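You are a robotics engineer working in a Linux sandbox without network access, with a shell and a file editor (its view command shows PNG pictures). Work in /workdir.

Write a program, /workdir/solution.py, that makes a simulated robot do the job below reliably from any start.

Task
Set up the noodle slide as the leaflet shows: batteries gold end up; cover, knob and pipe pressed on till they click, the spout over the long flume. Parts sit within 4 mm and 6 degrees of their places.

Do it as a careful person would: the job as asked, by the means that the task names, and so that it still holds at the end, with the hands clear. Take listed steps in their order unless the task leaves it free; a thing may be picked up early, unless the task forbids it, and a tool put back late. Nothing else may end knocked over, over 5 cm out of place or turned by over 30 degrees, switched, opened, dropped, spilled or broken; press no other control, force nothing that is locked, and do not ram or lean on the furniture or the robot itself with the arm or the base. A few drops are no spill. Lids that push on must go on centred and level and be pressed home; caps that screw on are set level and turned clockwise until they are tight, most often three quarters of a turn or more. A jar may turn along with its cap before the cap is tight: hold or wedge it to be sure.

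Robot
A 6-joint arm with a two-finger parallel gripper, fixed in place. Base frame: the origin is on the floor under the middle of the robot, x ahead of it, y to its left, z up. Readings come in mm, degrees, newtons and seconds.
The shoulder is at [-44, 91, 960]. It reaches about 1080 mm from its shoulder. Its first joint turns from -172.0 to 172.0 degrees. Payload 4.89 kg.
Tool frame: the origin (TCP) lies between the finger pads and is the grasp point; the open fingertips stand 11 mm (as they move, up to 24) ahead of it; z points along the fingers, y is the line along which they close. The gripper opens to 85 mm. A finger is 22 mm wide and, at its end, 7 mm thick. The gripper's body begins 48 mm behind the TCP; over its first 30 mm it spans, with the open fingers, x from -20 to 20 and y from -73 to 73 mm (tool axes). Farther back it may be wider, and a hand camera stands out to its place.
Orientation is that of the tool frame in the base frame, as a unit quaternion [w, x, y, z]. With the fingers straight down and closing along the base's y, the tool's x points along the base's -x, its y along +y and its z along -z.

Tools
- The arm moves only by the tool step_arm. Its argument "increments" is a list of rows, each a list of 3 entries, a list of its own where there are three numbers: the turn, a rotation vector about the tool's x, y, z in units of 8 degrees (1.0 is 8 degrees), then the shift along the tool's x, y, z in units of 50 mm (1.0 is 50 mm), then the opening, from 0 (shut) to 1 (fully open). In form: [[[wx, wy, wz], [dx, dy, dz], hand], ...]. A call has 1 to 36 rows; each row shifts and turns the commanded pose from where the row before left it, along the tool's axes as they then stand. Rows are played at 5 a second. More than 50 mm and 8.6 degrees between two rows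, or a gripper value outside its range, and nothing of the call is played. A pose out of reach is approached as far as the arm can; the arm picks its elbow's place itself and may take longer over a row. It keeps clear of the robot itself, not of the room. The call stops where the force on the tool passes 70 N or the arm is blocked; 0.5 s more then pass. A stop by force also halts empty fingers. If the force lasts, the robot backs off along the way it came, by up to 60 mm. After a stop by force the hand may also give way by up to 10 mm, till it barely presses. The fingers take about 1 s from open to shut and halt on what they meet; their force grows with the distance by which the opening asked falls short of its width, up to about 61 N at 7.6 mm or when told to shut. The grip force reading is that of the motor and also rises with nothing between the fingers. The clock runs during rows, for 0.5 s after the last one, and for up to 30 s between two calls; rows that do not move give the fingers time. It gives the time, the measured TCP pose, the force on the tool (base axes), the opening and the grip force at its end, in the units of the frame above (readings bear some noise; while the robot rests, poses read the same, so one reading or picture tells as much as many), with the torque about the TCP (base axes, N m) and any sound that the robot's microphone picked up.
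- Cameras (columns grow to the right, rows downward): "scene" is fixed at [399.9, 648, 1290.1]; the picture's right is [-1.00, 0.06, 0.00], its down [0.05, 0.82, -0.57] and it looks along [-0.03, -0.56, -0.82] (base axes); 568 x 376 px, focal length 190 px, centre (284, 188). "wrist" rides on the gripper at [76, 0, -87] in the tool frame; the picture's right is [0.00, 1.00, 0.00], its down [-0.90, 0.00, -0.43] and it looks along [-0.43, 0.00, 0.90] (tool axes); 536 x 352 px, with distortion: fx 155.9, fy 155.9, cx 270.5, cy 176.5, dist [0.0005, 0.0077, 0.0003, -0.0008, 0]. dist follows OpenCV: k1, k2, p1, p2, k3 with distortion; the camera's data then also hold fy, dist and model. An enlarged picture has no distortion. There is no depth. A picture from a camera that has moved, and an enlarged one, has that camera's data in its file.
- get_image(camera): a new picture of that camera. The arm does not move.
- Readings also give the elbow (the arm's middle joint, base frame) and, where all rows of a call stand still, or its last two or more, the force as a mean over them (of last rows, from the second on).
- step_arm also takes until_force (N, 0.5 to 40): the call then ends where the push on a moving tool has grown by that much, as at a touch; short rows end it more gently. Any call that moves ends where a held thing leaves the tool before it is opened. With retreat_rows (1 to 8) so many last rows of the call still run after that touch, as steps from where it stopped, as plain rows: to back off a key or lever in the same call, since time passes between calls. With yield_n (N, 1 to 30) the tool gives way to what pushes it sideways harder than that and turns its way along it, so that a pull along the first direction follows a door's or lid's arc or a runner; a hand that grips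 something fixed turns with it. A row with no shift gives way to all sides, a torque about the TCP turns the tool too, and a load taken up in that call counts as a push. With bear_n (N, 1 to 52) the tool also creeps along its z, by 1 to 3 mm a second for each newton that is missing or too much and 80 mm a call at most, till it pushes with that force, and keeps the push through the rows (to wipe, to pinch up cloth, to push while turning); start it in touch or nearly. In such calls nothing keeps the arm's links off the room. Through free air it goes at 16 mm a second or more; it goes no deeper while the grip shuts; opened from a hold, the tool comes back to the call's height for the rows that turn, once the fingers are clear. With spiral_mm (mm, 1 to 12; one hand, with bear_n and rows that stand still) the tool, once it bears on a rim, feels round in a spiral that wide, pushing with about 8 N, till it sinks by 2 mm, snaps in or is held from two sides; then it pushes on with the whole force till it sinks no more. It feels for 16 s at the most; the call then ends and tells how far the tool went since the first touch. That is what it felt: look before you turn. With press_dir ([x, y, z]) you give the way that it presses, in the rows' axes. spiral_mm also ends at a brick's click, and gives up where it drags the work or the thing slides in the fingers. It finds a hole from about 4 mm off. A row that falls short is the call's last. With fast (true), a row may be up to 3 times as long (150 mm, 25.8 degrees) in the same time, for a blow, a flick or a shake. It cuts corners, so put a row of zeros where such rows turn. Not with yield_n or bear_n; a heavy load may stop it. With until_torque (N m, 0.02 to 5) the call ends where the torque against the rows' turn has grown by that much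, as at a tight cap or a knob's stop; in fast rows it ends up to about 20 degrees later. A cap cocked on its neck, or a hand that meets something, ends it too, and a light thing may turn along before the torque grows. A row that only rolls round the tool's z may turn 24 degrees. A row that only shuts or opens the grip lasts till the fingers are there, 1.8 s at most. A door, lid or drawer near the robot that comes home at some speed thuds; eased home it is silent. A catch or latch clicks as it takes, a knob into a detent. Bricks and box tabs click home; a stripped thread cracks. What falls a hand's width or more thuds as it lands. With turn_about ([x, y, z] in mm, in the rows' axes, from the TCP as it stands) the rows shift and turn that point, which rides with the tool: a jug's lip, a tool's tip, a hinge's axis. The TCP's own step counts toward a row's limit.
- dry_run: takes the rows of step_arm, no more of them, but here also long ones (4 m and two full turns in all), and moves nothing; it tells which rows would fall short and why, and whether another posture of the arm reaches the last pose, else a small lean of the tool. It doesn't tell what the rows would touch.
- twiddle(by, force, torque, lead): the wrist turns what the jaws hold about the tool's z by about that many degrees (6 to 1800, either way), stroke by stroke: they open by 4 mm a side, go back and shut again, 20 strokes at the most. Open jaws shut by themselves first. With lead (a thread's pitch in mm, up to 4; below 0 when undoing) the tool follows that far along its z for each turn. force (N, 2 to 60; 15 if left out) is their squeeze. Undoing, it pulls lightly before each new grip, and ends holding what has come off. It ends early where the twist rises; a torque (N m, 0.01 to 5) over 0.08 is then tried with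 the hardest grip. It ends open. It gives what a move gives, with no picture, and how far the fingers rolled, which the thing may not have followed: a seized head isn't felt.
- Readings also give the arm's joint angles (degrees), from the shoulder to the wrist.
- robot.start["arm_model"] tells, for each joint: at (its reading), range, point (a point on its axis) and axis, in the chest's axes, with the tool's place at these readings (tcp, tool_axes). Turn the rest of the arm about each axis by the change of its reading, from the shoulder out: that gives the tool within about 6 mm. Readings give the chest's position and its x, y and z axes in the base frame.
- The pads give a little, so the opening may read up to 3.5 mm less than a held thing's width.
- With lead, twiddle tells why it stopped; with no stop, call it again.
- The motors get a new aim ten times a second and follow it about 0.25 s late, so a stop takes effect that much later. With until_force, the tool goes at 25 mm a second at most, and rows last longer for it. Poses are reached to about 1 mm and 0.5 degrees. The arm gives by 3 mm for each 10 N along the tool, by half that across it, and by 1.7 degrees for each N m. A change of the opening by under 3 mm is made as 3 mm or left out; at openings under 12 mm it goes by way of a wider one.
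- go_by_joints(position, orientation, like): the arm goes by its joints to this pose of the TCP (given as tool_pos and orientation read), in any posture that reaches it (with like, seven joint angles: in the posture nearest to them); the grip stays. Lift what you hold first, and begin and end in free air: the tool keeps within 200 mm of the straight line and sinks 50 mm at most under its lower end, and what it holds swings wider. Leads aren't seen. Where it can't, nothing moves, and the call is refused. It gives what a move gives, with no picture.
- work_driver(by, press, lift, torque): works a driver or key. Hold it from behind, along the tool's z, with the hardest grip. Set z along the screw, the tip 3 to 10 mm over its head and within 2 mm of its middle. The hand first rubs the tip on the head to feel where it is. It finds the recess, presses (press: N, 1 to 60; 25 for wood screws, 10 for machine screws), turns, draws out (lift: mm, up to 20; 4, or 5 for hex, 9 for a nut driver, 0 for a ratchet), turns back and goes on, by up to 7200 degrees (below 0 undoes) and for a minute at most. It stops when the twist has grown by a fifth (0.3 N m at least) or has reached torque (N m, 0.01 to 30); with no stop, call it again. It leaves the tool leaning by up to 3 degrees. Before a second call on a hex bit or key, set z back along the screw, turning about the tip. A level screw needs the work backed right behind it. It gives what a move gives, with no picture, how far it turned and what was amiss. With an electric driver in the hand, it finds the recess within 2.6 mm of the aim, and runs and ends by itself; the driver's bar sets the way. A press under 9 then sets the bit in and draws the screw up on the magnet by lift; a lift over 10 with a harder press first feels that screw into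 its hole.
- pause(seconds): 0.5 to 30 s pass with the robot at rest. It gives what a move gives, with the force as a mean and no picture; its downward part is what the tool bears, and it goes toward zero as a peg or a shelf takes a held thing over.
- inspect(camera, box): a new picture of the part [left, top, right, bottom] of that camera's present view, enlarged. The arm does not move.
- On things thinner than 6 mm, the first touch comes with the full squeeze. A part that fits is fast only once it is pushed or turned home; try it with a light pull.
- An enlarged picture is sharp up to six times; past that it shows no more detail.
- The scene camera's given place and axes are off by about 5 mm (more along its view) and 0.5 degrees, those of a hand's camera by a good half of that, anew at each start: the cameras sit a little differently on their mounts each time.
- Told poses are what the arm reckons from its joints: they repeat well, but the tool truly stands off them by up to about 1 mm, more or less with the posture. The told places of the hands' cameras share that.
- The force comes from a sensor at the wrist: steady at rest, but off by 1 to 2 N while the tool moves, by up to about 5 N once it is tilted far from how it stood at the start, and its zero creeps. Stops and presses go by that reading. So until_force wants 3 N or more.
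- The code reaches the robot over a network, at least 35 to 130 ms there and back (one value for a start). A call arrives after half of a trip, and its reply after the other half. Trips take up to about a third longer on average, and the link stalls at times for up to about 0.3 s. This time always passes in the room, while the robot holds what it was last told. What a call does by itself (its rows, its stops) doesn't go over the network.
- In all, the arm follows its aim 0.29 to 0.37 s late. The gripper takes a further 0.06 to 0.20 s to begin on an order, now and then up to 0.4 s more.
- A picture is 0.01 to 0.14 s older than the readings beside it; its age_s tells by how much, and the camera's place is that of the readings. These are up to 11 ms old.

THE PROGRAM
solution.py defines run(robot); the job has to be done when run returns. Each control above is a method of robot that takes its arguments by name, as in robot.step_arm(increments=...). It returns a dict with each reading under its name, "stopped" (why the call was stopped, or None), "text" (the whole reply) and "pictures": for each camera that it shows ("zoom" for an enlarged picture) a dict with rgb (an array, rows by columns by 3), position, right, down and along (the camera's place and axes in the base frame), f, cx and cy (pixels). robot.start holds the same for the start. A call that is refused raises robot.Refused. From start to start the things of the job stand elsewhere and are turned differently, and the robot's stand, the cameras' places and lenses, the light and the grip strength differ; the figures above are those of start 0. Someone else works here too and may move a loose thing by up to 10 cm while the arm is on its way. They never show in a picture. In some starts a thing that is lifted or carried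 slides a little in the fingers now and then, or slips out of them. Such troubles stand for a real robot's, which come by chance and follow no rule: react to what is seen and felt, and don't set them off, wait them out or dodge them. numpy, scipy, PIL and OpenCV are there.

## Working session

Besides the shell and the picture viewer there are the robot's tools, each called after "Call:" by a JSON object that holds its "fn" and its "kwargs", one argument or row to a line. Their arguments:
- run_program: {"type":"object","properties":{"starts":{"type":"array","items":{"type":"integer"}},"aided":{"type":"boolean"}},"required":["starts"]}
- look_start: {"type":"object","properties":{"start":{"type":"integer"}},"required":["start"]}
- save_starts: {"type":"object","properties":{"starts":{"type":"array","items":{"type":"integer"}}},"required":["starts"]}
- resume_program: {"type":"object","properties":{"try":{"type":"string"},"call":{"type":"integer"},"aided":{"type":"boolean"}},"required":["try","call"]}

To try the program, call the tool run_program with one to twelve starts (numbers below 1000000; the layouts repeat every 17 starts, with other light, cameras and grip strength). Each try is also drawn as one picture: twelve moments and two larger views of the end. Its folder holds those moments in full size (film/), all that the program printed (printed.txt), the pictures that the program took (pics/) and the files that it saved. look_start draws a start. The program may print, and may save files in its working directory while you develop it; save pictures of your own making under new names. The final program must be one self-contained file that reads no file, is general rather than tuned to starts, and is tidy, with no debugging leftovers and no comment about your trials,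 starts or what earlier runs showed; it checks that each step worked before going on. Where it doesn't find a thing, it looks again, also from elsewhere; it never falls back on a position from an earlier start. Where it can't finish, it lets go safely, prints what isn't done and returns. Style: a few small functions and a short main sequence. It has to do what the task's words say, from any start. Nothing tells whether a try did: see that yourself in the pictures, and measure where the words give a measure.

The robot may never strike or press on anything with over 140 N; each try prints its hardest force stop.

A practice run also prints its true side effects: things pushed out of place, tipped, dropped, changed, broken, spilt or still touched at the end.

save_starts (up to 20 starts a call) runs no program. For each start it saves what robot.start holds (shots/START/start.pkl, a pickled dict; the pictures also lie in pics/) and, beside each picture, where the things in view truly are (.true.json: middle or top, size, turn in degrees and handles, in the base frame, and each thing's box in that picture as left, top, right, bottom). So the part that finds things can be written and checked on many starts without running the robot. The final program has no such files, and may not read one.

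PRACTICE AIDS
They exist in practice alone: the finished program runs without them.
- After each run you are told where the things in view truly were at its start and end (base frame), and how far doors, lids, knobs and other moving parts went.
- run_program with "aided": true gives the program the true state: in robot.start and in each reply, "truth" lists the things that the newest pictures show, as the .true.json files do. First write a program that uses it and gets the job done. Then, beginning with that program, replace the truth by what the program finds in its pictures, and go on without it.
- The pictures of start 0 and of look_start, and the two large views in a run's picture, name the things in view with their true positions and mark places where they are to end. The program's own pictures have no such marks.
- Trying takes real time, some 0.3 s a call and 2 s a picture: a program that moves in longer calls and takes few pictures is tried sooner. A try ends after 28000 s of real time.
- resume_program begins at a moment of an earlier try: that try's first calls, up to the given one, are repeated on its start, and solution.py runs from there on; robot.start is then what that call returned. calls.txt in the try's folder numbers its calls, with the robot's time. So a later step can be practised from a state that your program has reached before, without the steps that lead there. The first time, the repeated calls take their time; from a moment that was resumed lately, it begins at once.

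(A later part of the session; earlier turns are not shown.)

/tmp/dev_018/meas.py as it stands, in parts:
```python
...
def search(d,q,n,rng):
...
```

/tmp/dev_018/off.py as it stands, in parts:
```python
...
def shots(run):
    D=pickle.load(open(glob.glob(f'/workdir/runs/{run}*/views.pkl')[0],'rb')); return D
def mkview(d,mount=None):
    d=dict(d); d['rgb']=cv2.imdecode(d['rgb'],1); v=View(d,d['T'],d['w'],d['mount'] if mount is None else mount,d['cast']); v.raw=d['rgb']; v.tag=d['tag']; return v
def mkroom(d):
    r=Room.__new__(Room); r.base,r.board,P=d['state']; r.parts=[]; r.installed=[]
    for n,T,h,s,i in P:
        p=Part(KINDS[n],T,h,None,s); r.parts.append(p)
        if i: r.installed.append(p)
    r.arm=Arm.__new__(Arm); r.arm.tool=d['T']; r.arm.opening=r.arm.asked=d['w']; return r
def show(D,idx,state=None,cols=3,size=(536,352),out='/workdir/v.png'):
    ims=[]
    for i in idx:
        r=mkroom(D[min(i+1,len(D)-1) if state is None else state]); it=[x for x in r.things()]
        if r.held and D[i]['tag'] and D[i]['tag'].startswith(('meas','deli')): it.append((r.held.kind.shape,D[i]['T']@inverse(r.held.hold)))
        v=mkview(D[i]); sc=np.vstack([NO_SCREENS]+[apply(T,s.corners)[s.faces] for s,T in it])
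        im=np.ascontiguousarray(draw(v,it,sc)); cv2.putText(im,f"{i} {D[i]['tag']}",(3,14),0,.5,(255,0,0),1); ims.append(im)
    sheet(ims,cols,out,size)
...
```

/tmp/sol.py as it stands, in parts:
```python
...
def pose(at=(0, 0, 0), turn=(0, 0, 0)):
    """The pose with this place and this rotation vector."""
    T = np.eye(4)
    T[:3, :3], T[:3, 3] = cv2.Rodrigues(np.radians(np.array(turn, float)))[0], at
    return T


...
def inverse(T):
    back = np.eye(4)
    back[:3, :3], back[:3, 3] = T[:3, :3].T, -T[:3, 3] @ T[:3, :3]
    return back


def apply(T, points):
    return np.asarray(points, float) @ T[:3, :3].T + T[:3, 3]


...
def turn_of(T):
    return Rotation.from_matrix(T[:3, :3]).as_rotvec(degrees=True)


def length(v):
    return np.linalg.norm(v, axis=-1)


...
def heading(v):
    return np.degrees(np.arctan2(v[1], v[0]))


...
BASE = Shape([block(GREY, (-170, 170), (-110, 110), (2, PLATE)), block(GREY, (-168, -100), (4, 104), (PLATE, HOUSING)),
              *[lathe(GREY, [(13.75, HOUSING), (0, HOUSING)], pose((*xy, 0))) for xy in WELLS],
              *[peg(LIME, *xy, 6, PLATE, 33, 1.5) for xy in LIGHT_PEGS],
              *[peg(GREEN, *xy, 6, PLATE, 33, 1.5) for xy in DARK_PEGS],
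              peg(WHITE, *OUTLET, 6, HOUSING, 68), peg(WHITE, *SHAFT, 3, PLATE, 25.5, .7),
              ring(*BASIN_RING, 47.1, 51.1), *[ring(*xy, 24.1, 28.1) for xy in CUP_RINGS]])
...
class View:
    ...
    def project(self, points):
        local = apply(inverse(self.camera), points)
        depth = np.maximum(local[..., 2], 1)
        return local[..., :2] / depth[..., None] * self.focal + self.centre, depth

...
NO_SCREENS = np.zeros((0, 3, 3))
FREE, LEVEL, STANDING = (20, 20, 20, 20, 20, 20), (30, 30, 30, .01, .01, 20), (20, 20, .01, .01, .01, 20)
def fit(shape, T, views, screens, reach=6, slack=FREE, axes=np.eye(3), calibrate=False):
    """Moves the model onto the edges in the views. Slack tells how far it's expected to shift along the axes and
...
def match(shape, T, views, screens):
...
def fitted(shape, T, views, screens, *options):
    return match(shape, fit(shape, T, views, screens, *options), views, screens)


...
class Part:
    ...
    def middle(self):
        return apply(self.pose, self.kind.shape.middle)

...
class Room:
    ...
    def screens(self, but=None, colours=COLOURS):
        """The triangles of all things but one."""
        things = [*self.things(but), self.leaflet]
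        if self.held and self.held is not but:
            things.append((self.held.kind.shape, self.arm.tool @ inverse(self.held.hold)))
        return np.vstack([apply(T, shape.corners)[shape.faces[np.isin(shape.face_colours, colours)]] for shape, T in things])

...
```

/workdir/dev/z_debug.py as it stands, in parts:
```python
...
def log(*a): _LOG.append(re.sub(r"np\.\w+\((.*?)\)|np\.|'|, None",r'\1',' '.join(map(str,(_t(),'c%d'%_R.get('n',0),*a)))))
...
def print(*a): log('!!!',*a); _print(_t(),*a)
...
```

View /workdir/runs/021_start74/film.png

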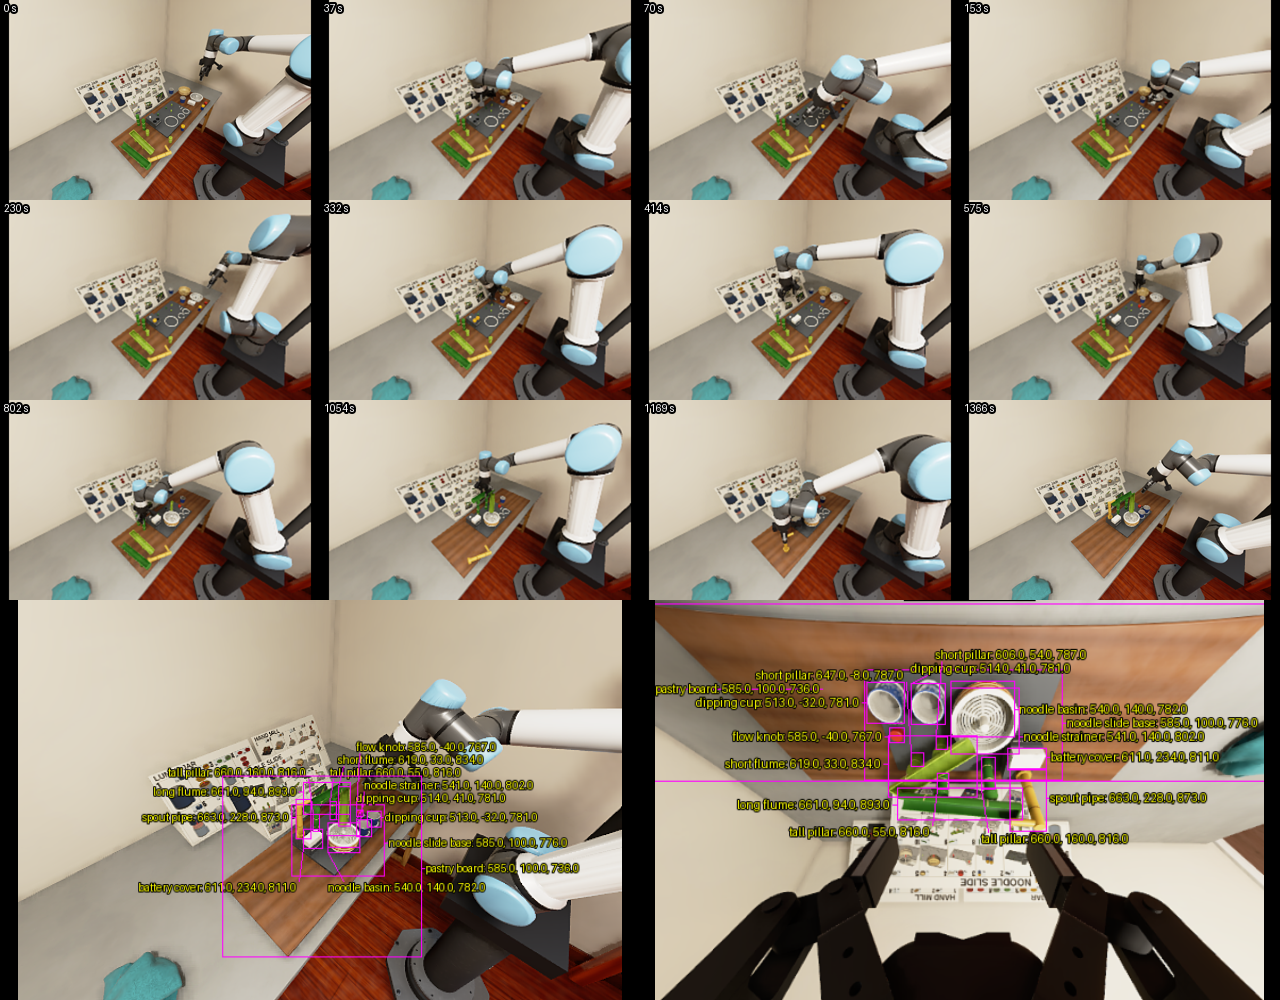

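```bash
cd /workdir && grep -E "calibrate|locate|pick|lower|press_home|heard" runs/021_start79/log.txt | cut -c1-150 | grep -vE "locate \(.*\[[0-9]{3}\." | head -90; grep -h calibrate runs/021_start*/log.txt | cut -c1-150
```

```text
  41 c16 calibrate (([584.3, 198.5, 743.2], yaw -90.4 tilt 0.0), array([-1.1, -2.7, -2.1])) [3s v0]
 137 c47 pick (battery, share 0.83, lean 0 slant 0 roll 1 w 26.1) [1s v21]
 167 c53 lower (True_, 30, [0.5, 0.7, -0.1], lean 1) [0s v24]
 184 c62 locate (battery, share 0.73, [0.9, 1.8]) [0s v24]
 211 c73 pick (battery, share 0.82, lean 0 slant 0 roll -4 w 25.7) [1s v30]
 228 c78 lower (True_, 30, [0.3, 0.0, 0.5], lean 1) [0s v33]
 245 c86 locate (battery, share 0.77, [0.7, 1.5]) [1s v33]
 277 c97 pick (cover, share 0.99, lean 0 slant 0 roll -44 w 36.0) [0s v39]
 307 c104 lower (True_, 20, [-4.1, 0.9, 1.4], lean 1) [0s v42]
 324 c112 locate (cover, share 0.77, [1.1, 1.0]) [1s v42]
 344 c126    heard snap F [-3.1, 0.8, 19.7]
 349 c129 press_home (cover, True) [0s v45]
 362 c135 locate (cover, share 0.80, [0.4, 0.6]) [1s v45]
 389 c146 pick (knob, share 0.88, lean 0 slant 0 roll 3 w 25.7) [2s v51]
 401 c151 lower (True_, 10, [0.2, -0.6, 1.5], lean 0) [0s v54]
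 415 c159 locate (knob, share 0.74, [2.2, 1.3]) [0s v54]
 438 c176    heard snap F [-3.0, 0.2, 23.0]
 442 c178 press_home (knob, True) [0s v57]
 453 c184 locate (knob, share 0.77, [1.0, 1.7]) [0s v57]
 481 c195 pick (basin, share 0.84, lean 0 slant 0 roll -1 w 2.6) [1s v63]
 494 c200 lower (True_, 4, [0.3, 0.5, -0.0], lean 0) [0s v66]
 510 c208 locate (basin, share 0.73, [0.8, 0.1]) [0s v66]
 536 c219 pick (strainer, share 0.94, lean 0 slant 0 roll 4 w 15.8) [1s v72]
 550 c224 lower (True_, 25, [0.8, -0.7, 0.6], lean 0) [0s v75]
 565 c232 locate (strainer, share 0.83, [1.3, 0.4]) [0s v75]
 594 c243 pick (short pillar, share 0.77, lean 1 slant 0 roll -2 w 23.8) [1s v81]
 608 c249 lower (True_, 17, [-0.3, 0.5, 0.4], lean 1) [0s v84]
 622 c257 locate (short pillar, share 0.78, [0.7, 1.3]) [1s v84]
 651 c268 pick (short pillar, share 0.81, lean 0 slant 0 roll -2 w 23.8) [1s v90]
 666 c273 lower (True_, 17, [0.0, -0.2, 0.7], lean 0) [0s v93]
 680 c281 locate (short pillar, share 0.79, [0.8, 1.3]) [0s v93]
 710 c292 pick (tall pillar, share 0.56, lean 0 slant 0 roll -3 w 24.1) [1s v99]
 722 c297 lower (True_, 17, [1.0, 0.5, -0.1], lean 2) [0s v102]
 736 c305 locate (tall pillar, share 0.70, [2.0, 1.8]) [1s v102]
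 766 c316 pick (tall pillar, share 0.66, lean 0 slant 0 roll 4 w 24.1) [1s v108]
 779 c321 lower (True_, 17, [0.7, -0.8, 0.3], lean 1) [0s v111]
 794 c329 locate (tall pillar, share 0.75, [0.7, 1.2]) [0s v111]
 829 c340 pick (short flume, share 0.96, lean 0 slant 0 roll 32 w 38.0) [0s v117]
 844 c346 lower (True_, 11, [0.7, 0.0, 0.2], lean 1) [0s v120]
 860 c354 locate (short flume, share 0.83, [2.4, 0.5]) [1s v120]
 895 c366 pick (long flume, share 0.93, lean 0 slant 0 roll 25 w 38.0) [0s v126]
 910 c372 lower (True_, 11, [0.5, 0.0, 0.1], lean 0) [0s v129]
 927 c380 locate (long flume, share 0.75, [3.6, 2.1]) [1s v129]
 939 c385 pick (long flume, share 0.89, lean 2 slant 0 roll -83 w 38.0) [0s v132]
 947 c390 lower (True_, 11, [0.1, -0.1, 0.6], lean 2) [0s v135]
 964 c398 locate (long flume, share 0.77, [4.3, 2.4]) [0s v135]
 976 c403 pick (long flume, share 0.85, lean 3 slant 0 roll -83 w 38.0) [0s v138]
 983 c408 lower (True_, 11, [0.1, 0.2, 1.2], lean 2) [0s v141]
1000 c416 locate (long flume, share 0.76, [4.8, 2.6]) [1s v141]
1013 c421 pick (long flume, share 0.83, lean 3 slant 0 roll -83 w 38.0) [0s v144]
1020 c426 lower (True_, 11, [0.1, 0.1, 1.3], lean 2) [0s v147]
1037 c434 locate (long flume, share 0.74, [4.5, 2.7]) [1s v147]
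1050 c439 pick (long flume, share 0.84, lean 3 slant 0 roll -83 w 38.0) [0s v150]
1058 c444 lower (True_, 11, [-0.1, -0.0, 1.1], lean 2) [0s v153]
1075 c452 locate (long flume, share 0.74, [4.3, 2.5]) [1s v153]
1087 c457 pick (long flume, share 0.89, lean 2 slant 0 roll -84 w 38.0) [0s v156]
1095 c462 lower (True_, 11, [-0.3, -0.0, 1.1], lean 2) [0s v159]
1112 c470 locate (long flume, share 0.75, [4.2, 2.7]) [1s v159]
1124 c475 pick (long flume, share 0.87, lean 3 slant 0 roll -84 w 38.0) [0s v162]
1132 c480 lower (True_, 11, [-0.1, 0.4, 0.9], lean 2) [0s v165]
1149 c488 locate (long flume, share 0.70, [5.0, 1.4]) [1s v165]
1162 c493 pick (long flume, share 0.77, lean 1 slant 0 roll -83 w 38.0) [0s v168]
1169 c498 lower (True_, 11, [-0.1, 0.5, 1.6], lean 1) [0s v171]
1186 c506 locate (long flume, share 0.75, [3.0, 2.0]) [1s v171]
1230 c518 pick (pipe, share 0.81, lean 0 slant 0 roll -76 w 22.1) [1s v177]
1249 c524 lower (True_, 12, [0.3, 0.9, 2.5], lean 1) [0s v180]
1265 c532 locate (pipe, share 0.86, [1.2, 0.5]) [0s v180]
1291 c551    heard snap F [-3.1, -1.0, 26.0]
1295 c553 press_home (pipe, True) [0s v183]
1307 c559 locate (pipe, share 0.83, [1.6, 0.6]) [0s v183]
1334 c570 pick (cup, share 0.85, lean 0 slant 0 roll -4 w 54.5) [1s v189]
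1345 c575 lower (True_, 4, [0.2, 0.7, 0.3], lean 2) [0s v192]
1361 c583 locate (cup, share 0.85, [1.5, 3.4]) [0s v192]
1390 c594 pick (cup, share 0.86, lean 0 slant 0 roll -0 w 55.4) [1s v198]
1401 c599 lower (True_, 4, [-0.2, -0.5, 0.2], lean 2) [0s v201]
1416 c607 locate (cup, share 0.84, [2.6, 1.9]) [0s v201]
  41 c16 calibrate (([683.8, 299.9, 742.7], yaw -90.1 tilt 0.0), array([-0.4,  0.5, -4.9])) [4s v0]
  40 c16 calibrate (([633.4, 200.2, 743.2], yaw -90.2 tilt 0.0), array([ 0.8, -0.6, -1. ])) [3s v0]
  40 c16 calibrate (([529.6, 197.0, 743.4], yaw -89.8 tilt 0.0), array([-0.9, -0.6, -2.1])) [4s v0]
  40 c16 calibrate (([584.6, 300.7, 743.4], yaw -89.9 tilt 0.0), array([-1.2,  1.6, -6.7])) [3s v0]
  42 c16 calibrate (([585.3, 99.7, 743.5], yaw -90.1 tilt 0.0), array([0.7, 0.2, 4. ])) [4s v0]
  41 c16 calibrate (([531.8, 317.3, 743.8], yaw -89.7 tilt 0.0), array([-0.3,  2.2,  3.8])) [4s v0]
  42 c16 calibrate (([634.5, 250.9, 743.0], yaw -90.2 tilt 0.0), array([ 0.8, -1.9, -3.1])) [3s v0]
  40 c16 calibrate (([536.0, 199.0, 744.6], yaw -89.6 tilt 0.0), array([ 0.1,  1.5, -3.3])) [3s v0]
  41 c16 calibrate (([584.3, 198.5, 743.2], yaw -90.4 tilt 0.0), array([-1.1, -2.7, -2.1])) [3s v0]
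  41 c16 calibrate (([530.7, 152.1, 743.4], yaw -90.0 tilt 0.0), array([-1.5,  1.1, -1.2])) [4s v0]
  40 c16 calibrate (([690.0, 166.0, 743.0], yaw -85.5 tilt 0.0), array([-0.8,  1.6, -0.7])) [3s v0]
  40 c16 calibrate (([584.9, 150.6, 743.7], yaw -90.2 tilt 0.0), array([ 0.1, -2.4,  1. ])) [4s v0]
```

```bash
cd /workdir && cat dev/p4_vision.py dev/p5_search.py
```

```text
# ---------------------------------------------------------------- pictures

def ramp(x, zero, one):
    return np.clip((x - zero) / (one - zero), 0, 1)


def colour_chances(rgb, cast):
    """For each pixel, how well it suits each colour, from 0 to 1. Glare may hide gold or lime."""
    clipped = ramp(rgb.max(2), 235, 255)
    hue, sat, value = cv2.split(cv2.cvtColor(rgb / 255 / cast ** (1 - clipped[..., None]), cv2.COLOR_RGB2HSV))

    def hued(low, high, soft, pale):
        off = abs(wrapped(hue - (low + high) / 2)) - (high - low) / 2
        return ramp(off, soft, 0) * ramp(sat, pale, pale + .12) * ramp(value, .03, .08)

    plain, glare = ramp(sat, .32, .2), ramp(value, .76, .88) * ramp(sat, .3, .2) * .5
    gold = hued(43 - 7 * ramp(sat, .3, .5), 56 + 5 * clipped, 5, .1)
    lime = hued(63 - 4 * clipped, 82, 6, .12)
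    white, blue = plain * ramp(value, .2, .55), hued(215, 260, 20, .14)
    return np.stack([plain, white, hued(-10, 9, 4, .28), np.maximum(gold, glare), np.maximum(lime, glare * .6),
                     hued(90, 130, 10, .15), blue, np.maximum(blue, white), hued(14, 30, 6, .1)])


def colour_cast(rgb):
    """The tint of the picture's grey and white things."""
    pixels = rgb.reshape(-1, 3).astype(np.float32)
    top = pixels.max(1)
    plain = pixels[(pixels.min(1) > .75 * top) & (top > 80) & (top < 245)]
    return np.median(plain / plain.mean(1, keepdims=True), 0) if len(plain) > 1000 else np.ones(3, np.float32)


class View:
    """An enlarged picture of the hand's camera, with the hand as it stood."""

    def __init__(self, picture, tool, opening, mount, cast):
        self.rgb = cv2.GaussianBlur(picture["rgb"].astype(np.float32), (0, 0), .7)
        self.colours = colour_chances(self.rgb, cast)
        self.focal, self.centre = picture["f"], np.array([picture["cx"], picture["cy"]]) - .5
        self.size = np.array(self.rgb.shape[1::-1])
        axes = np.array([picture["right"], picture["down"], picture["along"]]).T
        self.told = pose(picture["position"], Rotation.from_matrix(axes).as_rotvec(degrees=True))
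        self.camera = self.told @ mount
        self.tool = tool
        fingers = Shape([block(GREY, *box.T) for box in finger_boxes(opening)])
        self.fingers = apply(tool, fingers.corners)[fingers.faces]
        self.free = np.ones(self.rgb.shape[:2], np.float32)
        for box in box_corners(finger_boxes(opening)):
            cv2.fillConvexPoly(self.free, cv2.convexHull(self.project(apply(tool, box))[0].astype(np.int32)), 0)

    def project(self, points):
        local = apply(inverse(self.camera), points)
        depth = np.maximum(local[..., 2], 1)
        return local[..., :2] / depth[..., None] * self.focal + self.centre, depth

    def shows(self, pixels, margin=0):
        return ((pixels >= margin) & (pixels <= self.size - 1 - margin)).all(-1)

    def scale(self, point):
        """Pixels to a mm at this point."""
        return self.focal / self.project(point)[1]

    def on_plane(self, image, corner, counts, grain):
        """An image of this view as it falls on a plane; rows run along the corner's x and columns along its y."""
        lens = np.array([[self.focal, 0, self.centre[0]], [0, self.focal, self.centre[1]], [0, 0, 1]])
        warp = lens @ (inverse(self.camera) @ corner)[:3, [1, 0, 3]] * (grain, grain, 1)
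        return cv2.warpPerspective(image, warp, (counts[1], counts[0]), flags=cv2.INTER_LINEAR | cv2.WARP_INVERSE_MAP)


def sample(image, pixels):
    """The image's values at these pixels; 0 outside it."""
    flat = np.asarray(pixels, np.float32).reshape(-1, 2)
    grid = np.pad(flat, ((0, -len(flat) % 256 or 256), (0, 0))).reshape(-1, 256, 2)
    values = cv2.remap(image, grid, None, cv2.INTER_LINEAR).reshape(-1, *image.shape[2:])
    return values[:len(flat)].reshape(*pixels.shape[:-1], *image.shape[2:])


# ---------------------------------------------------------------- fitting a model to the edges in pictures

def cross2(a, b):
    return a[..., 0] * b[..., 1] - a[..., 1] * b[..., 0]


def hidden(view, points, triangles):
    """Which of the points lie behind one of the triangles."""
    if not len(points):
        return np.zeros(0, bool)
    pixels, depth = view.project(points)
    corners, away = view.project(triangles)
    area = cross2(corners[:, 1] - corners[:, 0], corners[:, 2] - corners[:, 0])
    near = (area < -.05) & (away.min(1) > 5) & (away.min(1) < depth.max())
    near &= (corners.max(1) > pixels.min(0)).all(1) & (corners.min(1) < pixels.max(0)).all(1)
    a, b = corners[near][:, [1, 2, 0]], corners[near][:, [2, 0, 1]]
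    lines = np.stack([a[..., 1] - b[..., 1], b[..., 0] - a[..., 0], cross2(a, b)]) / area[near, None]
    spots = np.c_[pixels, np.ones(len(pixels))].astype(np.float32)
    share = [spots @ lines[..., k].astype(np.float32) for k in range(3)]
    nearness = spots @ (lines / away[near]).sum(2).astype(np.float32)
    covered = np.minimum(np.minimum(share[0], share[1]), share[2]) >= 0
    return (covered & (nearness > 1 / np.maximum(depth[:, None] - .8, .1))).any(1)


@dataclass
class Outline:
    """Points on the lines that a model shows in a view."""
    points: np.ndarray
    normals: np.ndarray
    colours: np.ndarray
    is_border: np.ndarray
    spacing: float


def outline(shape, T, view, screens, count=220):
    """The model's visible lines, with the points in the model's frame. Screens are triangles that may hide it."""
    corners = apply(T, shape.corners)
    pixels = view.project(corners)[0]
    faces = pixels[shape.faces]
    facing = cross2(faces[:, 1] - faces[:, 0], faces[:, 2] - faces[:, 0]) < 0
    ends, sides, crease = shape.edges
    border = (facing[sides[:, 0]] != facing[sides[:, 1]]) | (sides[:, 0] == sides[:, 1]) & facing[sides[:, 0]]
    drawn = np.flatnonzero(border | crease & facing[sides].any(1))
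    inside = np.clip(pixels, 0, view.size)
    spans = length(inside[ends[drawn, 1]] - inside[ends[drawn, 0]])
    spans = np.where(spans > 0, length(pixels[ends[drawn, 1]] - pixels[ends[drawn, 0]]), 0).clip(1e-6, 1500)
    spacing = max(3, spans.sum() / count)
    marks = np.arange(1, spans.sum(), spacing)
    which = np.searchsorted(np.cumsum(spans), marks)
    share, edge = ((np.cumsum(spans)[which] - marks) / spans[which])[:, None], drawn[which]
    points = shape.corners[ends[edge, 0]] * share + shape.corners[ends[edge, 1]] * (1 - share)
    seen = view.shows(view.project(apply(T, points))[0], 4)
    seen[seen] = ~hidden(view, apply(T, points[seen]), np.r_[corners[shape.faces], view.fingers, screens])
    points, edge = points[seen], edge[seen]
    along = pixels[ends[edge, 1]] - pixels[ends[edge, 0]]
    face = np.where(facing[sides[edge, 0]], sides[edge, 0], sides[edge, 1])
    normals = along[:, ::-1] * (1, -1) / length(along)[:, None]
    normals *= np.where(((pixels[ends[edge, 0]] - faces[face].mean(1)) * normals).sum(1) < 0, -1, 1)[:, None]
    return Outline(points, normals, shape.face_colours[face], border[edge], spacing)


def nearest_edges(view, lines, pixels, reach):
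    """For each outline point: how far along its normal the picture has a fitting edge, and how sure that is."""
    steps = np.arange(-int(reach) - 3, int(reach) + 3.1, .5)
    probes = pixels[:, None] + steps[:, None] * lines.normals[:, None]
    aside = (lines.normals[:, ::-1] * (1.5, -1.5))[:, None]
    profile = sum(sample(view.rgb, probes + k * aside) for k in (-1, 0, 1)) / 3
    slope = length(profile[:, 2:] - profile[:, :-2]) / (profile.max((1, 2))[:, None] + 60) * 230
    own = np.zeros(probes.shape[:2])
    for colour in np.unique(lines.colours):
        own[lines.colours == colour] = sample(view.colours[colour], probes[lines.colours == colour])
    before, peak, after = slope[:, 2:-4], slope[:, 3:-3], slope[:, 4:-2]
    within, beyond = own[:, :-8], own[:, 8:]
    suits = (.1 + .9 * within) * np.where(lines.is_border[:, None], 1 - .6 * beyond, .6)
    sure = ramp(peak, 1.5, 8) * (peak >= before) * (peak >= after) * view.shows(probes[:, 4:-4], 2)
    best = np.argmax(sure * suits * peak ** .25 * np.exp(-(steps[4:-4] / reach) ** 2), 1)
    row = np.arange(len(pixels))
    a, b, c = before[row, best], peak[row, best], after[row, best]
    offset = steps[4:-4][best] + np.clip((a - c) / np.minimum(a - 2 * b + c, -1e-6), -1, 1) / 4
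    return offset, sure[row, best] * (.2 + .8 * ramp(within[row, best], 0, .65))


def edge_terms(shape, T, view, lines, reach):
    """The gaps between outline and edges in mm, their weights, and how they change with the model's pose and the
    camera's. The model turns about its middle."""
    points = apply(T, lines.points)
    pixels, depth = view.project(points)
    scale = view.focal / depth
    offset, weight = nearest_edges(view, lines, pixels, max(2, reach * scale.mean()))
    across = np.c_[lines.normals, -((pixels - view.centre) * lines.normals).sum(1) / view.focal]
    pull = across @ view.camera[:3, :3].T
    by_model = np.c_[pull, np.radians(np.cross(points - apply(T, shape.middle), pull))]
    by_camera = -np.c_[across, np.radians(np.cross(apply(inverse(view.camera), points), across))]
    return offset / scale, weight, np.c_[by_model, by_camera], 1 / scale


NO_SCREENS = np.zeros((0, 3, 3))
FREE, LEVEL, STANDING = (20, 20, 20, 20, 20, 20), (30, 30, 30, .01, .01, 20), (20, 20, .01, .01, .01, 20)


def fit(shape, T, views, screens, reach=6, slack=FREE, axes=np.eye(3), calibrate=False):
    """Moves the model onto the edges in the views. Slack tells how far it's expected to shift along the axes and
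    to turn about them. With calibrate, the camera's place on the hand is adjusted as well."""
    start = T
    spread = np.r_[slack, np.array([8, 8, 8, 1, 1, 1]) * (1 if calibrate else 1e-6)]
    frames = block_diag(axes, axes, np.eye(6))
    stiffness = frames @ np.diag(spread ** -2) @ frames.T
    for turn, span in enumerate(np.geomspace(reach, .8, 4 + int(reach / 1.5))):
        if turn % 2 == 0:
            outlines = [(view, outline(shape, T, view, screens)) for view in views]
        terms = [edge_terms(shape, T, view, lines, span) for view, lines in outlines if len(lines.points)]
        if not terms:
            break
        gap, weight, change, grain = (np.concatenate(column) for column in zip(*terms))
        gone = np.r_[apply(T, shape.middle) - apply(start, shape.middle), turn_of(T @ inverse(start)), np.zeros(6)]
        step = np.zeros(12)
        for _ in range(5):
            trust = weight / (1 + ((gap - change @ step) / (.25 * span + .3 * grain)) ** 2) / (.6 + 2 * grain) ** 2
            step = np.linalg.solve(change.T @ (change * trust[:, None]) + stiffness,
                                   change.T @ (trust * gap) - stiffness @ gone)
        T = shifted(turned(T, step[3:6], apply(T, shape.middle)), step[:3])
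        for view in views if calibrate else ():
            view.camera = view.camera @ pose(step[6:9], step[9:])
    return T


@dataclass
class Match:
    """How well a model suits the views at a pose: the length of its visible lines and the share of them that lies on
    edges, its visible area and the share of that which has the right colour."""
    pose: np.ndarray
    lines: float
    on_edges: float
    area: float
    in_colour: float

    @property
    def worth(self):
        return self.lines * (self.on_edges - .4) + self.area * (self.in_colour - .6) / 8

    @property
    def share(self):
        return self.on_edges * ramp(self.in_colour, .2, .62)


def colour_terms(shape, T, view, screens):
    """The model's visible area, and how much of that has the right colour."""
    middles, areas, colours = shape.patches
    points = apply(T, middles)
    toward = view.camera[:3, 3] - points
    seen = (areas @ T[:3, :3].T * toward).sum(1) / length(toward)
    pixels = view.project(points)[0]
    shown = (seen > 0) & view.shows(pixels)
    shown[shown] = ~hidden(view, points[shown], np.r_[apply(T, shape.corners)[shape.faces], view.fingers, screens])
    column, row = pixels[shown].round().astype(int).T
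    return seen[shown].sum(), seen[shown] @ view.colours[colours[shown], row, column]


def match(shape, T, views, screens):
    sums = np.full(4, 1e-6)
    for view in views:
        lines = outline(shape, T, view, screens)
        if len(lines.points):
            gap, weight, _, grain = edge_terms(shape, T, view, lines, 1)
            spans = lines.spacing * grain * np.where(lines.is_border, 1, .35)
            found = spans @ (weight * ramp(abs(gap), .5 + 1.6 * grain, .3 + .7 * grain))
            sums += spans.sum(), found, *colour_terms(shape, T, view, screens)
    count = max(len(views), 1)
    return Match(T, sums[0] / count, sums[1] / (sums[0] + 1), sums[2] / count, sums[3] / (sums[2] + 1))


def fitted(shape, T, views, screens, *options):
    return match(shape, fit(shape, T, views, screens, *options), views, screens)


# ---------------------------------------------------------------- searching

GRAIN = 5.


def match_flat(views, image_of, around, reach, pattern, half, yaws, grain):
    """Where a pattern, given as a function of x and y, suits the level plane through a point: for each yaw the best
    score and pose, best first."""
    corner, counts = pose(around - (reach + half, reach + half, 0)), [int(2 * (reach + half) / grain)] * 2
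    seen = sum(view.on_plane(np.dstack([image_of(view) * view.free, view.free]), corner, counts, grain) for view in views)
    image = seen[..., 0] / (seen[..., 1] + .01)
    steps = np.arange(-half, half + .1, grain)
    patch = np.stack(np.meshgrid(steps, steps, [0.], indexing="ij"), -1)[:, :, 0]
    found = []
    for yaw in yaws:
        template = pattern(*apply(spin(-yaw), patch)[..., :2].transpose(2, 0, 1)).astype(np.float32)
        scores = cv2.matchTemplate(image, template / template.clip(0).sum(), cv2.TM_CCORR)
        at = np.array(np.unravel_index(scores.argmax(), scores.shape)) * grain - reach
        found.append((scores.max(), pose(around + (*at, 0)) @ spin(yaw)))
    return sorted(found, key=lambda entry: -entry[0])


def ring_pattern(x, y):
    rings = [(BASIN_RING, 49), (CUP_RINGS[0], 26), (CUP_RINGS[1], 26)]
    off = np.min([abs(np.hypot(x - cx, y - cy) - radius) for (cx, cy), radius in rings], 0)
    return np.exp(-(off / 4) ** 2) - np.exp(-(off / 12) ** 2) / 3


def board_pattern(x, y):
    outside = np.maximum(abs(x) - 440, abs(y) - 165)
    return -np.sign(outside) * (abs(outside) < 25)


def search_base(views, around, reach):
    """Poses at which the base's three white rings suit the views, best first."""
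    found = [entry for rise in (0, -20, 20)
             for entry in match_flat(views, lambda view: view.rgb.min(2) / 255, around + UP * (20 + rise), reach,
                                     ring_pattern, 200, range(0, 360, 3), 2.5)[:3]]
    return [shifted(T, (0, 0, -19.6)) for _, T in sorted(found, key=lambda entry: -entry[0])]


def search_board(views, base):
    """The pose of the board under the base, with its y pointing away from the robot."""
    _, T = match_flat(views, lambda view: view.colours[WOOD], base[:3, 3], 300, board_pattern, 500,
                      range(-130, -50, 2), 5)[0]
    return T


@cache
def attitudes(kind):
    """For each way in which a part may lie: the turn, points of each of its colours and points beside it, all
    taken from its middle, and the height of that middle over what it rests on."""
    skins = [Shape([p for p in kind.shape.pieces if p.colour == colour]).skin for colour in kind.colours]
    middle, some = kind.shape.skin.mean(0), np.random.default_rng(0).permutation
    found = []
    for tilt, roll in kind.lies:
        lie = pitch(tilt) @ spin(roll)
        skin = apply(lie, kind.shape.skin - middle)
        footprint = np.ones((80, 80), bool)
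        footprint[tuple(np.round(skin[:, :2] / 4 + 40).astype(int).T)] = False
        away = ndimage.distance_transform_edt(footprint) * 4
        beside = (np.argwhere((away > 6) & (away < 12)) - 40) * 4
        beside = beside[np.argsort(heading(beside.T))[np.arange(42) * len(beside) // 42]]
        beside = np.c_[beside, np.full(42, np.quantile(skin[:, 2], .7))]
        own = [apply(lie, some(points)[:60 // len(skins)] - middle) for points in skins]
        turns = 1 if kind.spins == ANY_TURN and tilt % 180 == 0 else int(np.clip(kind.shape.radius / 2.5, 18, 45))
        for yaw in np.arange(turns) * 360 / turns:
            found.append((spin(yaw) @ lie @ pose(-middle), [apply(spin(yaw), points) for points in own],
                          apply(spin(yaw), beside), -np.quantile(skin[:, 2], .15), tilt > 0))
    return found


def colour_shares(views, colours, corner, counts, known):
    """For each colour and each cell of a grid: the share of the views that show this colour there. What the known
    triangles cover isn't counted."""
    total = np.zeros((*counts, len(colours) + 1), np.float32)
    for view in views:
        free = np.ones_like(view.free)
        for triangle in view.project(known)[0].round().astype(np.int32):
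            cv2.fillConvexPoly(free, triangle, 0)
        free = cv2.erode(free, np.ones((5, 5))) * view.free
        brightness = view.rgb.min(2) / 255 if colours == (WHITE,) else 1
        image = np.dstack([*(view.colours[list(colours)] * brightness * free), free])
        for layer in range(counts[2]):
            total[:, :, layer] += view.on_plane(image, corner @ pose(UP * layer * GRAIN), counts, GRAIN)
    return np.moveaxis(total[..., :-1] / np.maximum(total[..., -1:] + .3, 2), -1, 0)


def guesses(kind, views, corner, size, known, count=8):
    """Poses in a box on the table at which a part's colours stand out, on the whole or against every side."""
    pad = int(kind.shape.radius / GRAIN) + 8
    shares = colour_shares(views, kind.colours, corner, (np.array(size) / GRAIN).astype(int), known)
    shares = np.pad(shares, [(0, 0), (pad, pad), (pad, pad), (pad, pad)])
    either = shares.sum(0)
    strides = np.array([either.shape[1] * either.shape[2], either.shape[2], 1])
    nearby = ndimage.uniform_filter(either, 3)
    cells = np.random.default_rng(0).permutation(np.argwhere(nearby > .45 * nearby.max()))
    heights, found = (cells[:, 2] - pad) * GRAIN, ([], [])

    def at(grid, anchors, points):
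        return grid.ravel()[(anchors @ strides)[:, None] + np.round(points / GRAIN).astype(int) @ strides]

    for turn, own, beside, height, is_tipped in attitudes(kind):
        anchors = cells[(heights > height - 3) & (heights < height + 60)][:6000]
        inside = sum(at(grid, anchors, points).mean(1) for grid, points in zip(shares, own)) / len(own)
        inside -= .02 * is_tipped + .004 * np.maximum((anchors[:, 2] - pad) * GRAIN - height - 28, 0)
        sides = at(either, anchors, beside).reshape(-1, 6, 7).mean(2)
        for score, entries in zip((inside - sides.mean(1), inside - sides.max(1)), found):
            entries += [(score[best], corner @ shifted(turn, (anchors[best] - pad) * GRAIN))
                        for best in np.argsort(-score)[:30]]
    return [T for entries in found if entries for T in distinct(kind.shape, entries, count)]


def distinct(shape, entries, count):
    """Of the (score, pose) entries, the best poses that differ clearly from each other."""
    scores, poses = map(np.array, zip(*entries))
    marks = poses[:, :3] @ np.c_[shape.skin[::len(shape.skin) // 8], np.ones(len(shape.skin))[::len(shape.skin) // 8]].T
    left, chosen = scores > scores.max() - .4, []
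    while left.any() and len(chosen) < count:
        best = np.flatnonzero(left)[scores[left].argmax()]
        chosen.append(poses[best])
        left &= np.linalg.norm(marks - marks[best], axis=1).mean(1) > 10 + .15 * shape.radius
    return chosen


def look_alikes(kind, T):
    """Other poses at which a part shows much the same outline."""
    shape, middle = kind.shape, apply(T, kind.shape.middle)
    if kind.spins == ANY_TURN:
        lies = [spin(heading(T[:3, 2]) + turn) @ pitch(90) for turn in range(0, 360, 30)] + [np.eye(4), DOWN]
        return [pose(middle) @ lie @ pose(-shape.middle) for lie in lies]
    axis, core = T[:3, np.ptp(shape.corners, axis=0).argmax()], apply(T, shape.pieces[0].corners.mean(0))
    ends_swapped = [turned(T, UP * 180, middle), T @ TROUGH @ spin(180) @ inverse(TROUGH), T @ spin(180)]
    return [*(turned(T, axis * angle, core) for angle in range(30, 360, 30)), *ends_swapped,
            shifted(T, axis * 4.5), shifted(T, axis * -4.5)]


def best_views(views, point, count=4):
    """The views that show a point largest."""
    showing = [view for view in views if sample(view.free, view.project(point)[0][None])[0] > .5]
    return sorted(showing, key=lambda view: -view.scale(point))[:count]
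```

```bash
cd /workdir/dev && export OMP_NUM_THREADS=1 && cat > /tmp/a.py <<'E'
exec(open('/workdir/dev/off.py').read())
for run in ('021_start79','021_start78','021_start74','021_start72'):
    D=shots(run); n=[i for i,d in enumerate(D) if d['tag'].startswith('calib')] if all(d['tag'] for d in D[:9]) else range(8)
    n=list(range(8)); base=D[9]['state'][0]; M=D[9]['mount']
    V=[mkview(D[i],M) for i in n]
    print(run,'mount',M[:3,3].round(1),turn_of(M).round(2),base[:3,3].round(1),'shares',[round(match(BASE,base,[v],NO_SCREENS).share,2) for v in V])
    for k in range(4):
        base=fit(BASE,base,V,NO_SCREENS,3,LEVEL,calibrate=True); M=inverse(V[0].told)@V[0].camera
        print('   again',M[:3,3].round(1),turn_of(M).round(2),base[:3,3].round(1),'%.2f'%heading(base[:3,0]),round(match(BASE,base,V,NO_SCREENS).share,3))
D=shots('021_start79'); show(D,[1,2,4,5,129,130,131,135,137],state=None)
E
python3 /tmp/a.py
```

```text
021_start79 mount [-1.1 -2.7 -2.1] [-0.17  0.01  0.56] [584.3 198.5 743.2] shares [np.float64(0.97), np.float64(0.79), np.float64(0.79), np.float64(0.93), np.float64(0.95), np.float64(0.92), np.float64(0.77), np.float64(0.65)]
   again [-1.  -2.7 -2.2] [-0.17 -0.01  0.58] [584.3 198.5 743.3] -90.45 0.849
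   again [-1.  -2.7 -2.2] [-0.18 -0.01  0.59] [584.3 198.5 743.3] -90.45 0.85
   again [-1.  -2.7 -2.2] [-0.17 -0.    0.58] [584.3 198.5 743.3] -90.44 0.85
   again [-1.  -2.7 -2.2] [-0.18 -0.    0.58] [584.3 198.5 743.3] -90.44 0.848
021_start78 mount [ 0.1  1.5 -3.3] [-0.14  0.25 -0.41] [536.  199.  744.6] shares [np.float64(0.95), np.float64(0.9), np.float64(0.79), np.float64(0.91), np.float64(0.93), np.float64(0.92), np.float64(0.95), np.float64(0.86)]
   again [ 0.1  1.5 -3.3] [-0.14  0.26 -0.42] [536.  199.  744.6] -89.60 0.905
   again [ 0.1  1.5 -3.3] [-0.14  0.26 -0.43] [536.  199.  744.6] -89.60 0.905
   again [ 0.1  1.5 -3.3] [-0.14  0.26 -0.43] [536.  199.  744.6] -89.60 0.904
   again [ 0.1  1.5 -3.3] [-0.14  0.26 -0.42] [536.1 199.  744.6] -89.61 0.905
021_start74 mount [0.7 0.2 4. ] [ 0.11 -0.08 -0.24] [585.3  99.7 743.5] shares [np.float64(0.99), np.float64(0.87), np.float64(0.84), np.float64(0.88), np.float64(0.96), np.float64(0.94), np.float64(0.9), np.float64(0.9)]
   again [0.8 0.1 4. ] [ 0.09 -0.11 -0.21] [585.3  99.7 743.5] -90.11 0.912
   again [0.8 0.1 4. ] [ 0.09 -0.11 -0.21] [585.3  99.7 743.5] -90.11 0.913
   again [0.8 0.1 4. ] [ 0.09 -0.11 -0.21] [585.3  99.7 743.5] -90.11 0.913
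   again [0.8 0.1 4. ] [ 0.09 -0.11 -0.21] [585.3  99.7 743.5] -90.10 0.914
021_start72 mount [-1.2  1.6 -6.7] [-0.01 -0.22 -0.15] [584.6 300.7 743.4] shares [np.float64(0.98), np.float64(0.92), np.float64(0.85), np.float64(0.92), np.float64(0.95), np.float64(0.93), np.float64(0.94), np.float64(0.9)]
   again [-1.2  1.6 -6.7] [-0.01 -0.22 -0.15] [584.6 300.7 743.4] -89.92 0.927
   again [-1.1  1.6 -6.7] [-0.01 -0.22 -0.16] [584.6 300.7 743.4] -89.91 0.929
   again [-1.1  1.6 -6.7] [-0.01 -0.22 -0.16] [584.6 300.7 743.4] -89.92 0.928
   again [-1.2  1.6 -6.7] [-0.01 -0.22 -0.15] [584.6 300.7 743.4] -89.92 0.926
```

View /workdir/v.png

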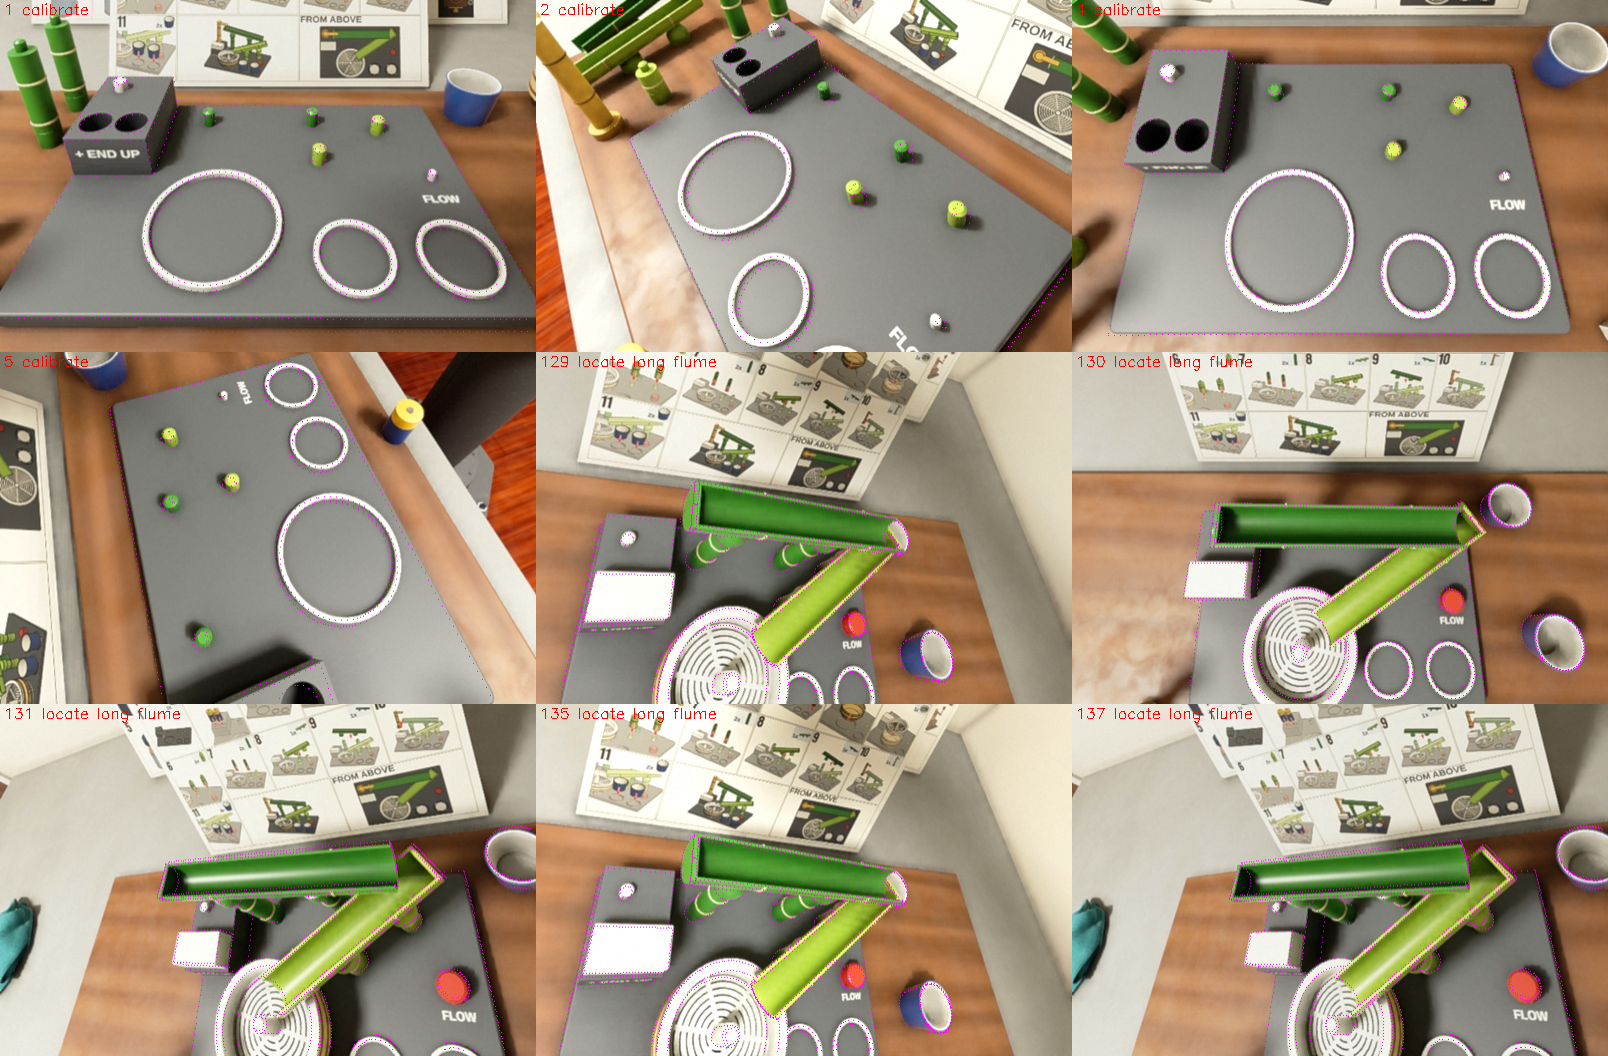

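```bash
cd /workdir/dev && export OMP_NUM_THREADS=1 && cat > /tmp/a.py <<'E'
exec(open('/workdir/dev/off.py').read())
D=shots('021_start79')
def comp(base,p,T):
    e=inverse(base@p.seat)@T; m=(0,0,p.kind.shape.middle[2]); return (apply(e,m)-m).round(1),turn_of(e).round(1)
for i in (102,111,120,129,135,141,147,153,159,165,171,183):
    room=mkroom(D[i+3]); V=[mkview(d) for d in D[i:i+3]]; name=D[i]['tag'][7:]
    p=min([q for q in room.parts if q.kind.name==name and q.seat is not None and q.pose is not None],key=lambda q:length(V[1].project(q.middle)[0]-V[1].size/2))
    free=fitted(BASE,room.base,V,room.screens(BASE),4,(8,8,8,3,3,3))
    print(i,name,'level',*comp(room.base,p,p.pose),room.base[:3,3].round(1),'| free',*comp(free.pose,p,p.pose),turn_of(free.pose@inverse(room.base)).round(2),(free.pose-room.base)[:3,3].round(1),round(free.share,2),round(match(BASE,room.base,V,room.screens(BASE)).share,2))
E
python3 /tmp/a.py
```

```text
102 tall pillar level [-1.8  0.6 -0.6] [0.2 1.8 0.3] [583.4 198.9 743.1] | free [-1.8  0.3 -0.4] [0.4 1.9 0.2] [-0.07  0.22  0.02] [ 0.  -0.   0.2] 0.73 0.72
111 tall pillar level [-0.6  0.1 -0.4] [ 0.2  1.2 -0.1] [584.2 199.5 742.9] | free [-0.7  0.2 -0.1] [ 0.2  1.2 -0.2] [ 0.03 -0.07  0.1 ] [-0.1 -0.2 -0.4] 0.79 0.78
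120 short flume level [-1.6 -0.2 -1.8] [-0.  -0.5 -0.1] [584.3 199.4 742.9] | free [-1.7  0.4 -2.3] [-0.4 -0.6 -0.2] [-0.24  0.21  0.06] [0.  0.  0.3] 0.79 0.78
129 long flume level [ 0.9 -1.2  3.2] [-1.7 -1.3 -0. ] [584.6 199.1 743. ] | free [ 0.9 -3.1  3.4] [-1.  -1.3  0.1] [ 0.03  0.64 -0.07] [0.2 0.2 0.7] 0.78 0.74
135 long flume level [ 1.5 -0.6  4. ] [-1.4 -2.  -0.3] [583.8 199.1 743.1] | free [ 1.1 -3.7  4.8] [-0.5 -2.1 -0. ] [ 0.06  0.93 -0.25] [0.6 0.1 0.4] 0.76 0.73
141 long flume level [ 1.7 -0.9  4.4] [-1.8 -1.9 -0.2] [583.9 199.3 743. ] | free [ 1.5 -1.2  4.6] [-1.6 -2.  -0.2] [0.1  0.12 0.06] [-0.   0.  -0.1] 0.73 0.72
147 long flume level [ 1.1 -1.5  4.2] [-1.8 -2.   0. ] [584.4 199.  743.1] | free [ 0.8 -3.9  4.8] [-1.  -2.1  0. ] [ 0.13  0.89 -0.04] [0.1 0.1 0.5] 0.75 0.73
153 long flume level [ 1.  -1.4  3.9] [-1.8 -1.7  0. ] [584.6 199.1 743.2] | free [ 0.9 -3.1  3.9] [-1.2 -1.8  0. ] [ 0.08  0.57 -0.05] [0.2 0.1 0.7] 0.74 0.74
159 long flume level [ 1.  -1.8  3.7] [-1.9 -1.8  0. ] [584.6 199.1 743.2] | free [ 1.2 -4.   4. ] [-1.2 -1.8  0. ] [-0.01  0.78 -0.04] [0.1 0.2 0.7] 0.77 0.75
165 long flume level [-0.6 -1.6  4.7] [-1.2 -0.7  0.1] [584.7 199.  743.3] | free [ 0.  -4.2  5.5] [-0.2 -0.6  0.1] [-0.13  0.97  0.01] [-0.   0.2  0.4] 0.74 0.74
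171 long flume level [ 0.8 -1.3  2.5] [-1.3 -1.5 -0. ] [584.5 198.9 743.3] | free [ 1.3 -3.4  3.3] [-0.5 -1.4 -0. ] [-0.12  0.74  0.  ] [0.1 0.2 0.2] 0.79 0.78
183 pipe level [ 0.   1.3 -0.9] [ 0.6 -0.  -0.5] [583.2 198.8 743.3] | free [ 0.4  0.5 -0.5] [ 0.6  0.2 -0.3] [-0.25  0.05 -0.12] [ 0.4 -0.   0.3] 0.75 0.74
```

```bash
cd /workdir && python3 - <<'E'
import re,glob,numpy as np,collections
A=collections.defaultdict(list);B=collections.defaultdict(list)
for f in sorted(glob.glob('runs/01[4-9]*/log.txt')+glob.glob('runs/021*/log.txt')):
    for l in open(f):
        m=re.search(r'locate \((.*?), share ([\d.]+), \[([\d.]+), ([\d.]+)\]',l)
        if m and float(m[3])<7: A[m[1][:8]].append((float(m[3]),float(m[4])))
        if ' review ' in l:
            for n,a,b in re.findall(r'\((\w[\w ]*), \[([\d.]+), ([\d.]+)\]',l): B[n].append((float(a),float(b)))
for k in A:
    a=np.array(A[k]);b=np.array(B[k])
    print('%-9s'%k,len(a),'locate d',np.percentile(a[:,0],[50,90,98,100]).round(1),'a',np.percentile(a[:,1],[50,90,98,100]).round(1),'| review d',np.percentile(b[:,0],[50,90,100]).round(1),'a',np.percentile(b[:,1],[50,90,100]).round(1))
E
```

```text
battery   133 locate d [0.8 1.1 1.3 1.5] a [1.  1.3 1.4 1.8] | review d [0.8 1.1 1.5] a [1.  1.3 1.8]
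cover     130 locate d [0.6 1.2 1.4 1.5] a [0.4 0.8 1.  1.5] | review d [0.7 0.9 1.2] a [0.6 0.9 1.2]
knob      126 locate d [0.8 1.4 1.5 2.2] a [0.5 0.8 1.3 1.7] | review d [0.9 1.2 1.7] a [1.1 1.4 1.8]
basin     63 locate d [0.8 1.3 1.7 1.9] a [0.2 0.4 1.6 2.1] | review d [0.9 6.7 7.4] a [0.2 3.  4.4]
strainer  63 locate d [0.9 1.4 1.4 1.7] a [0.2 0.4 0.8 0.9] | review d [1.1 1.6 1.9] a [0.2 0.3 0.9]
short pi  126 locate d [0.7 1.  1.  1.2] a [0.2 0.4 0.8 1.3] | review d [0.7 1.  1.2] a [0.2 0.3 1.3]
tall pil  126 locate d [0.6 0.8 1.  2. ] a [0.2 0.4 0.7 1.8] | review d [0.6 0.8 2. ] a [0.2 0.3 1.8]
short fl  66 locate d [1.2 2.  3.2 3.3] a [0.4 1.4 4.  4.5] | review d [1.1 1.6 2.2] a [0.4 1.  1.2]
long flu  70 locate d [1.2 3.2 4.7 5. ] a [0.8 2.1 2.7 2.7] | review d [0.9 1.3 1.6] a [0.6 1.3 2.7]
pipe      134 locate d [1.4 1.9 2.1 2.5] a [0.5 3.5 5.7 9.2] | review d [1.1 1.4 1.9] a [0.4 1.9 3.4]
cup       116 locate d [1.4 2.1 2.5 3.4] a [1.6 2.2 2.6 3.4] | review d [1.3 1.8 2.3] a [1.3 2.3 3.6]
```

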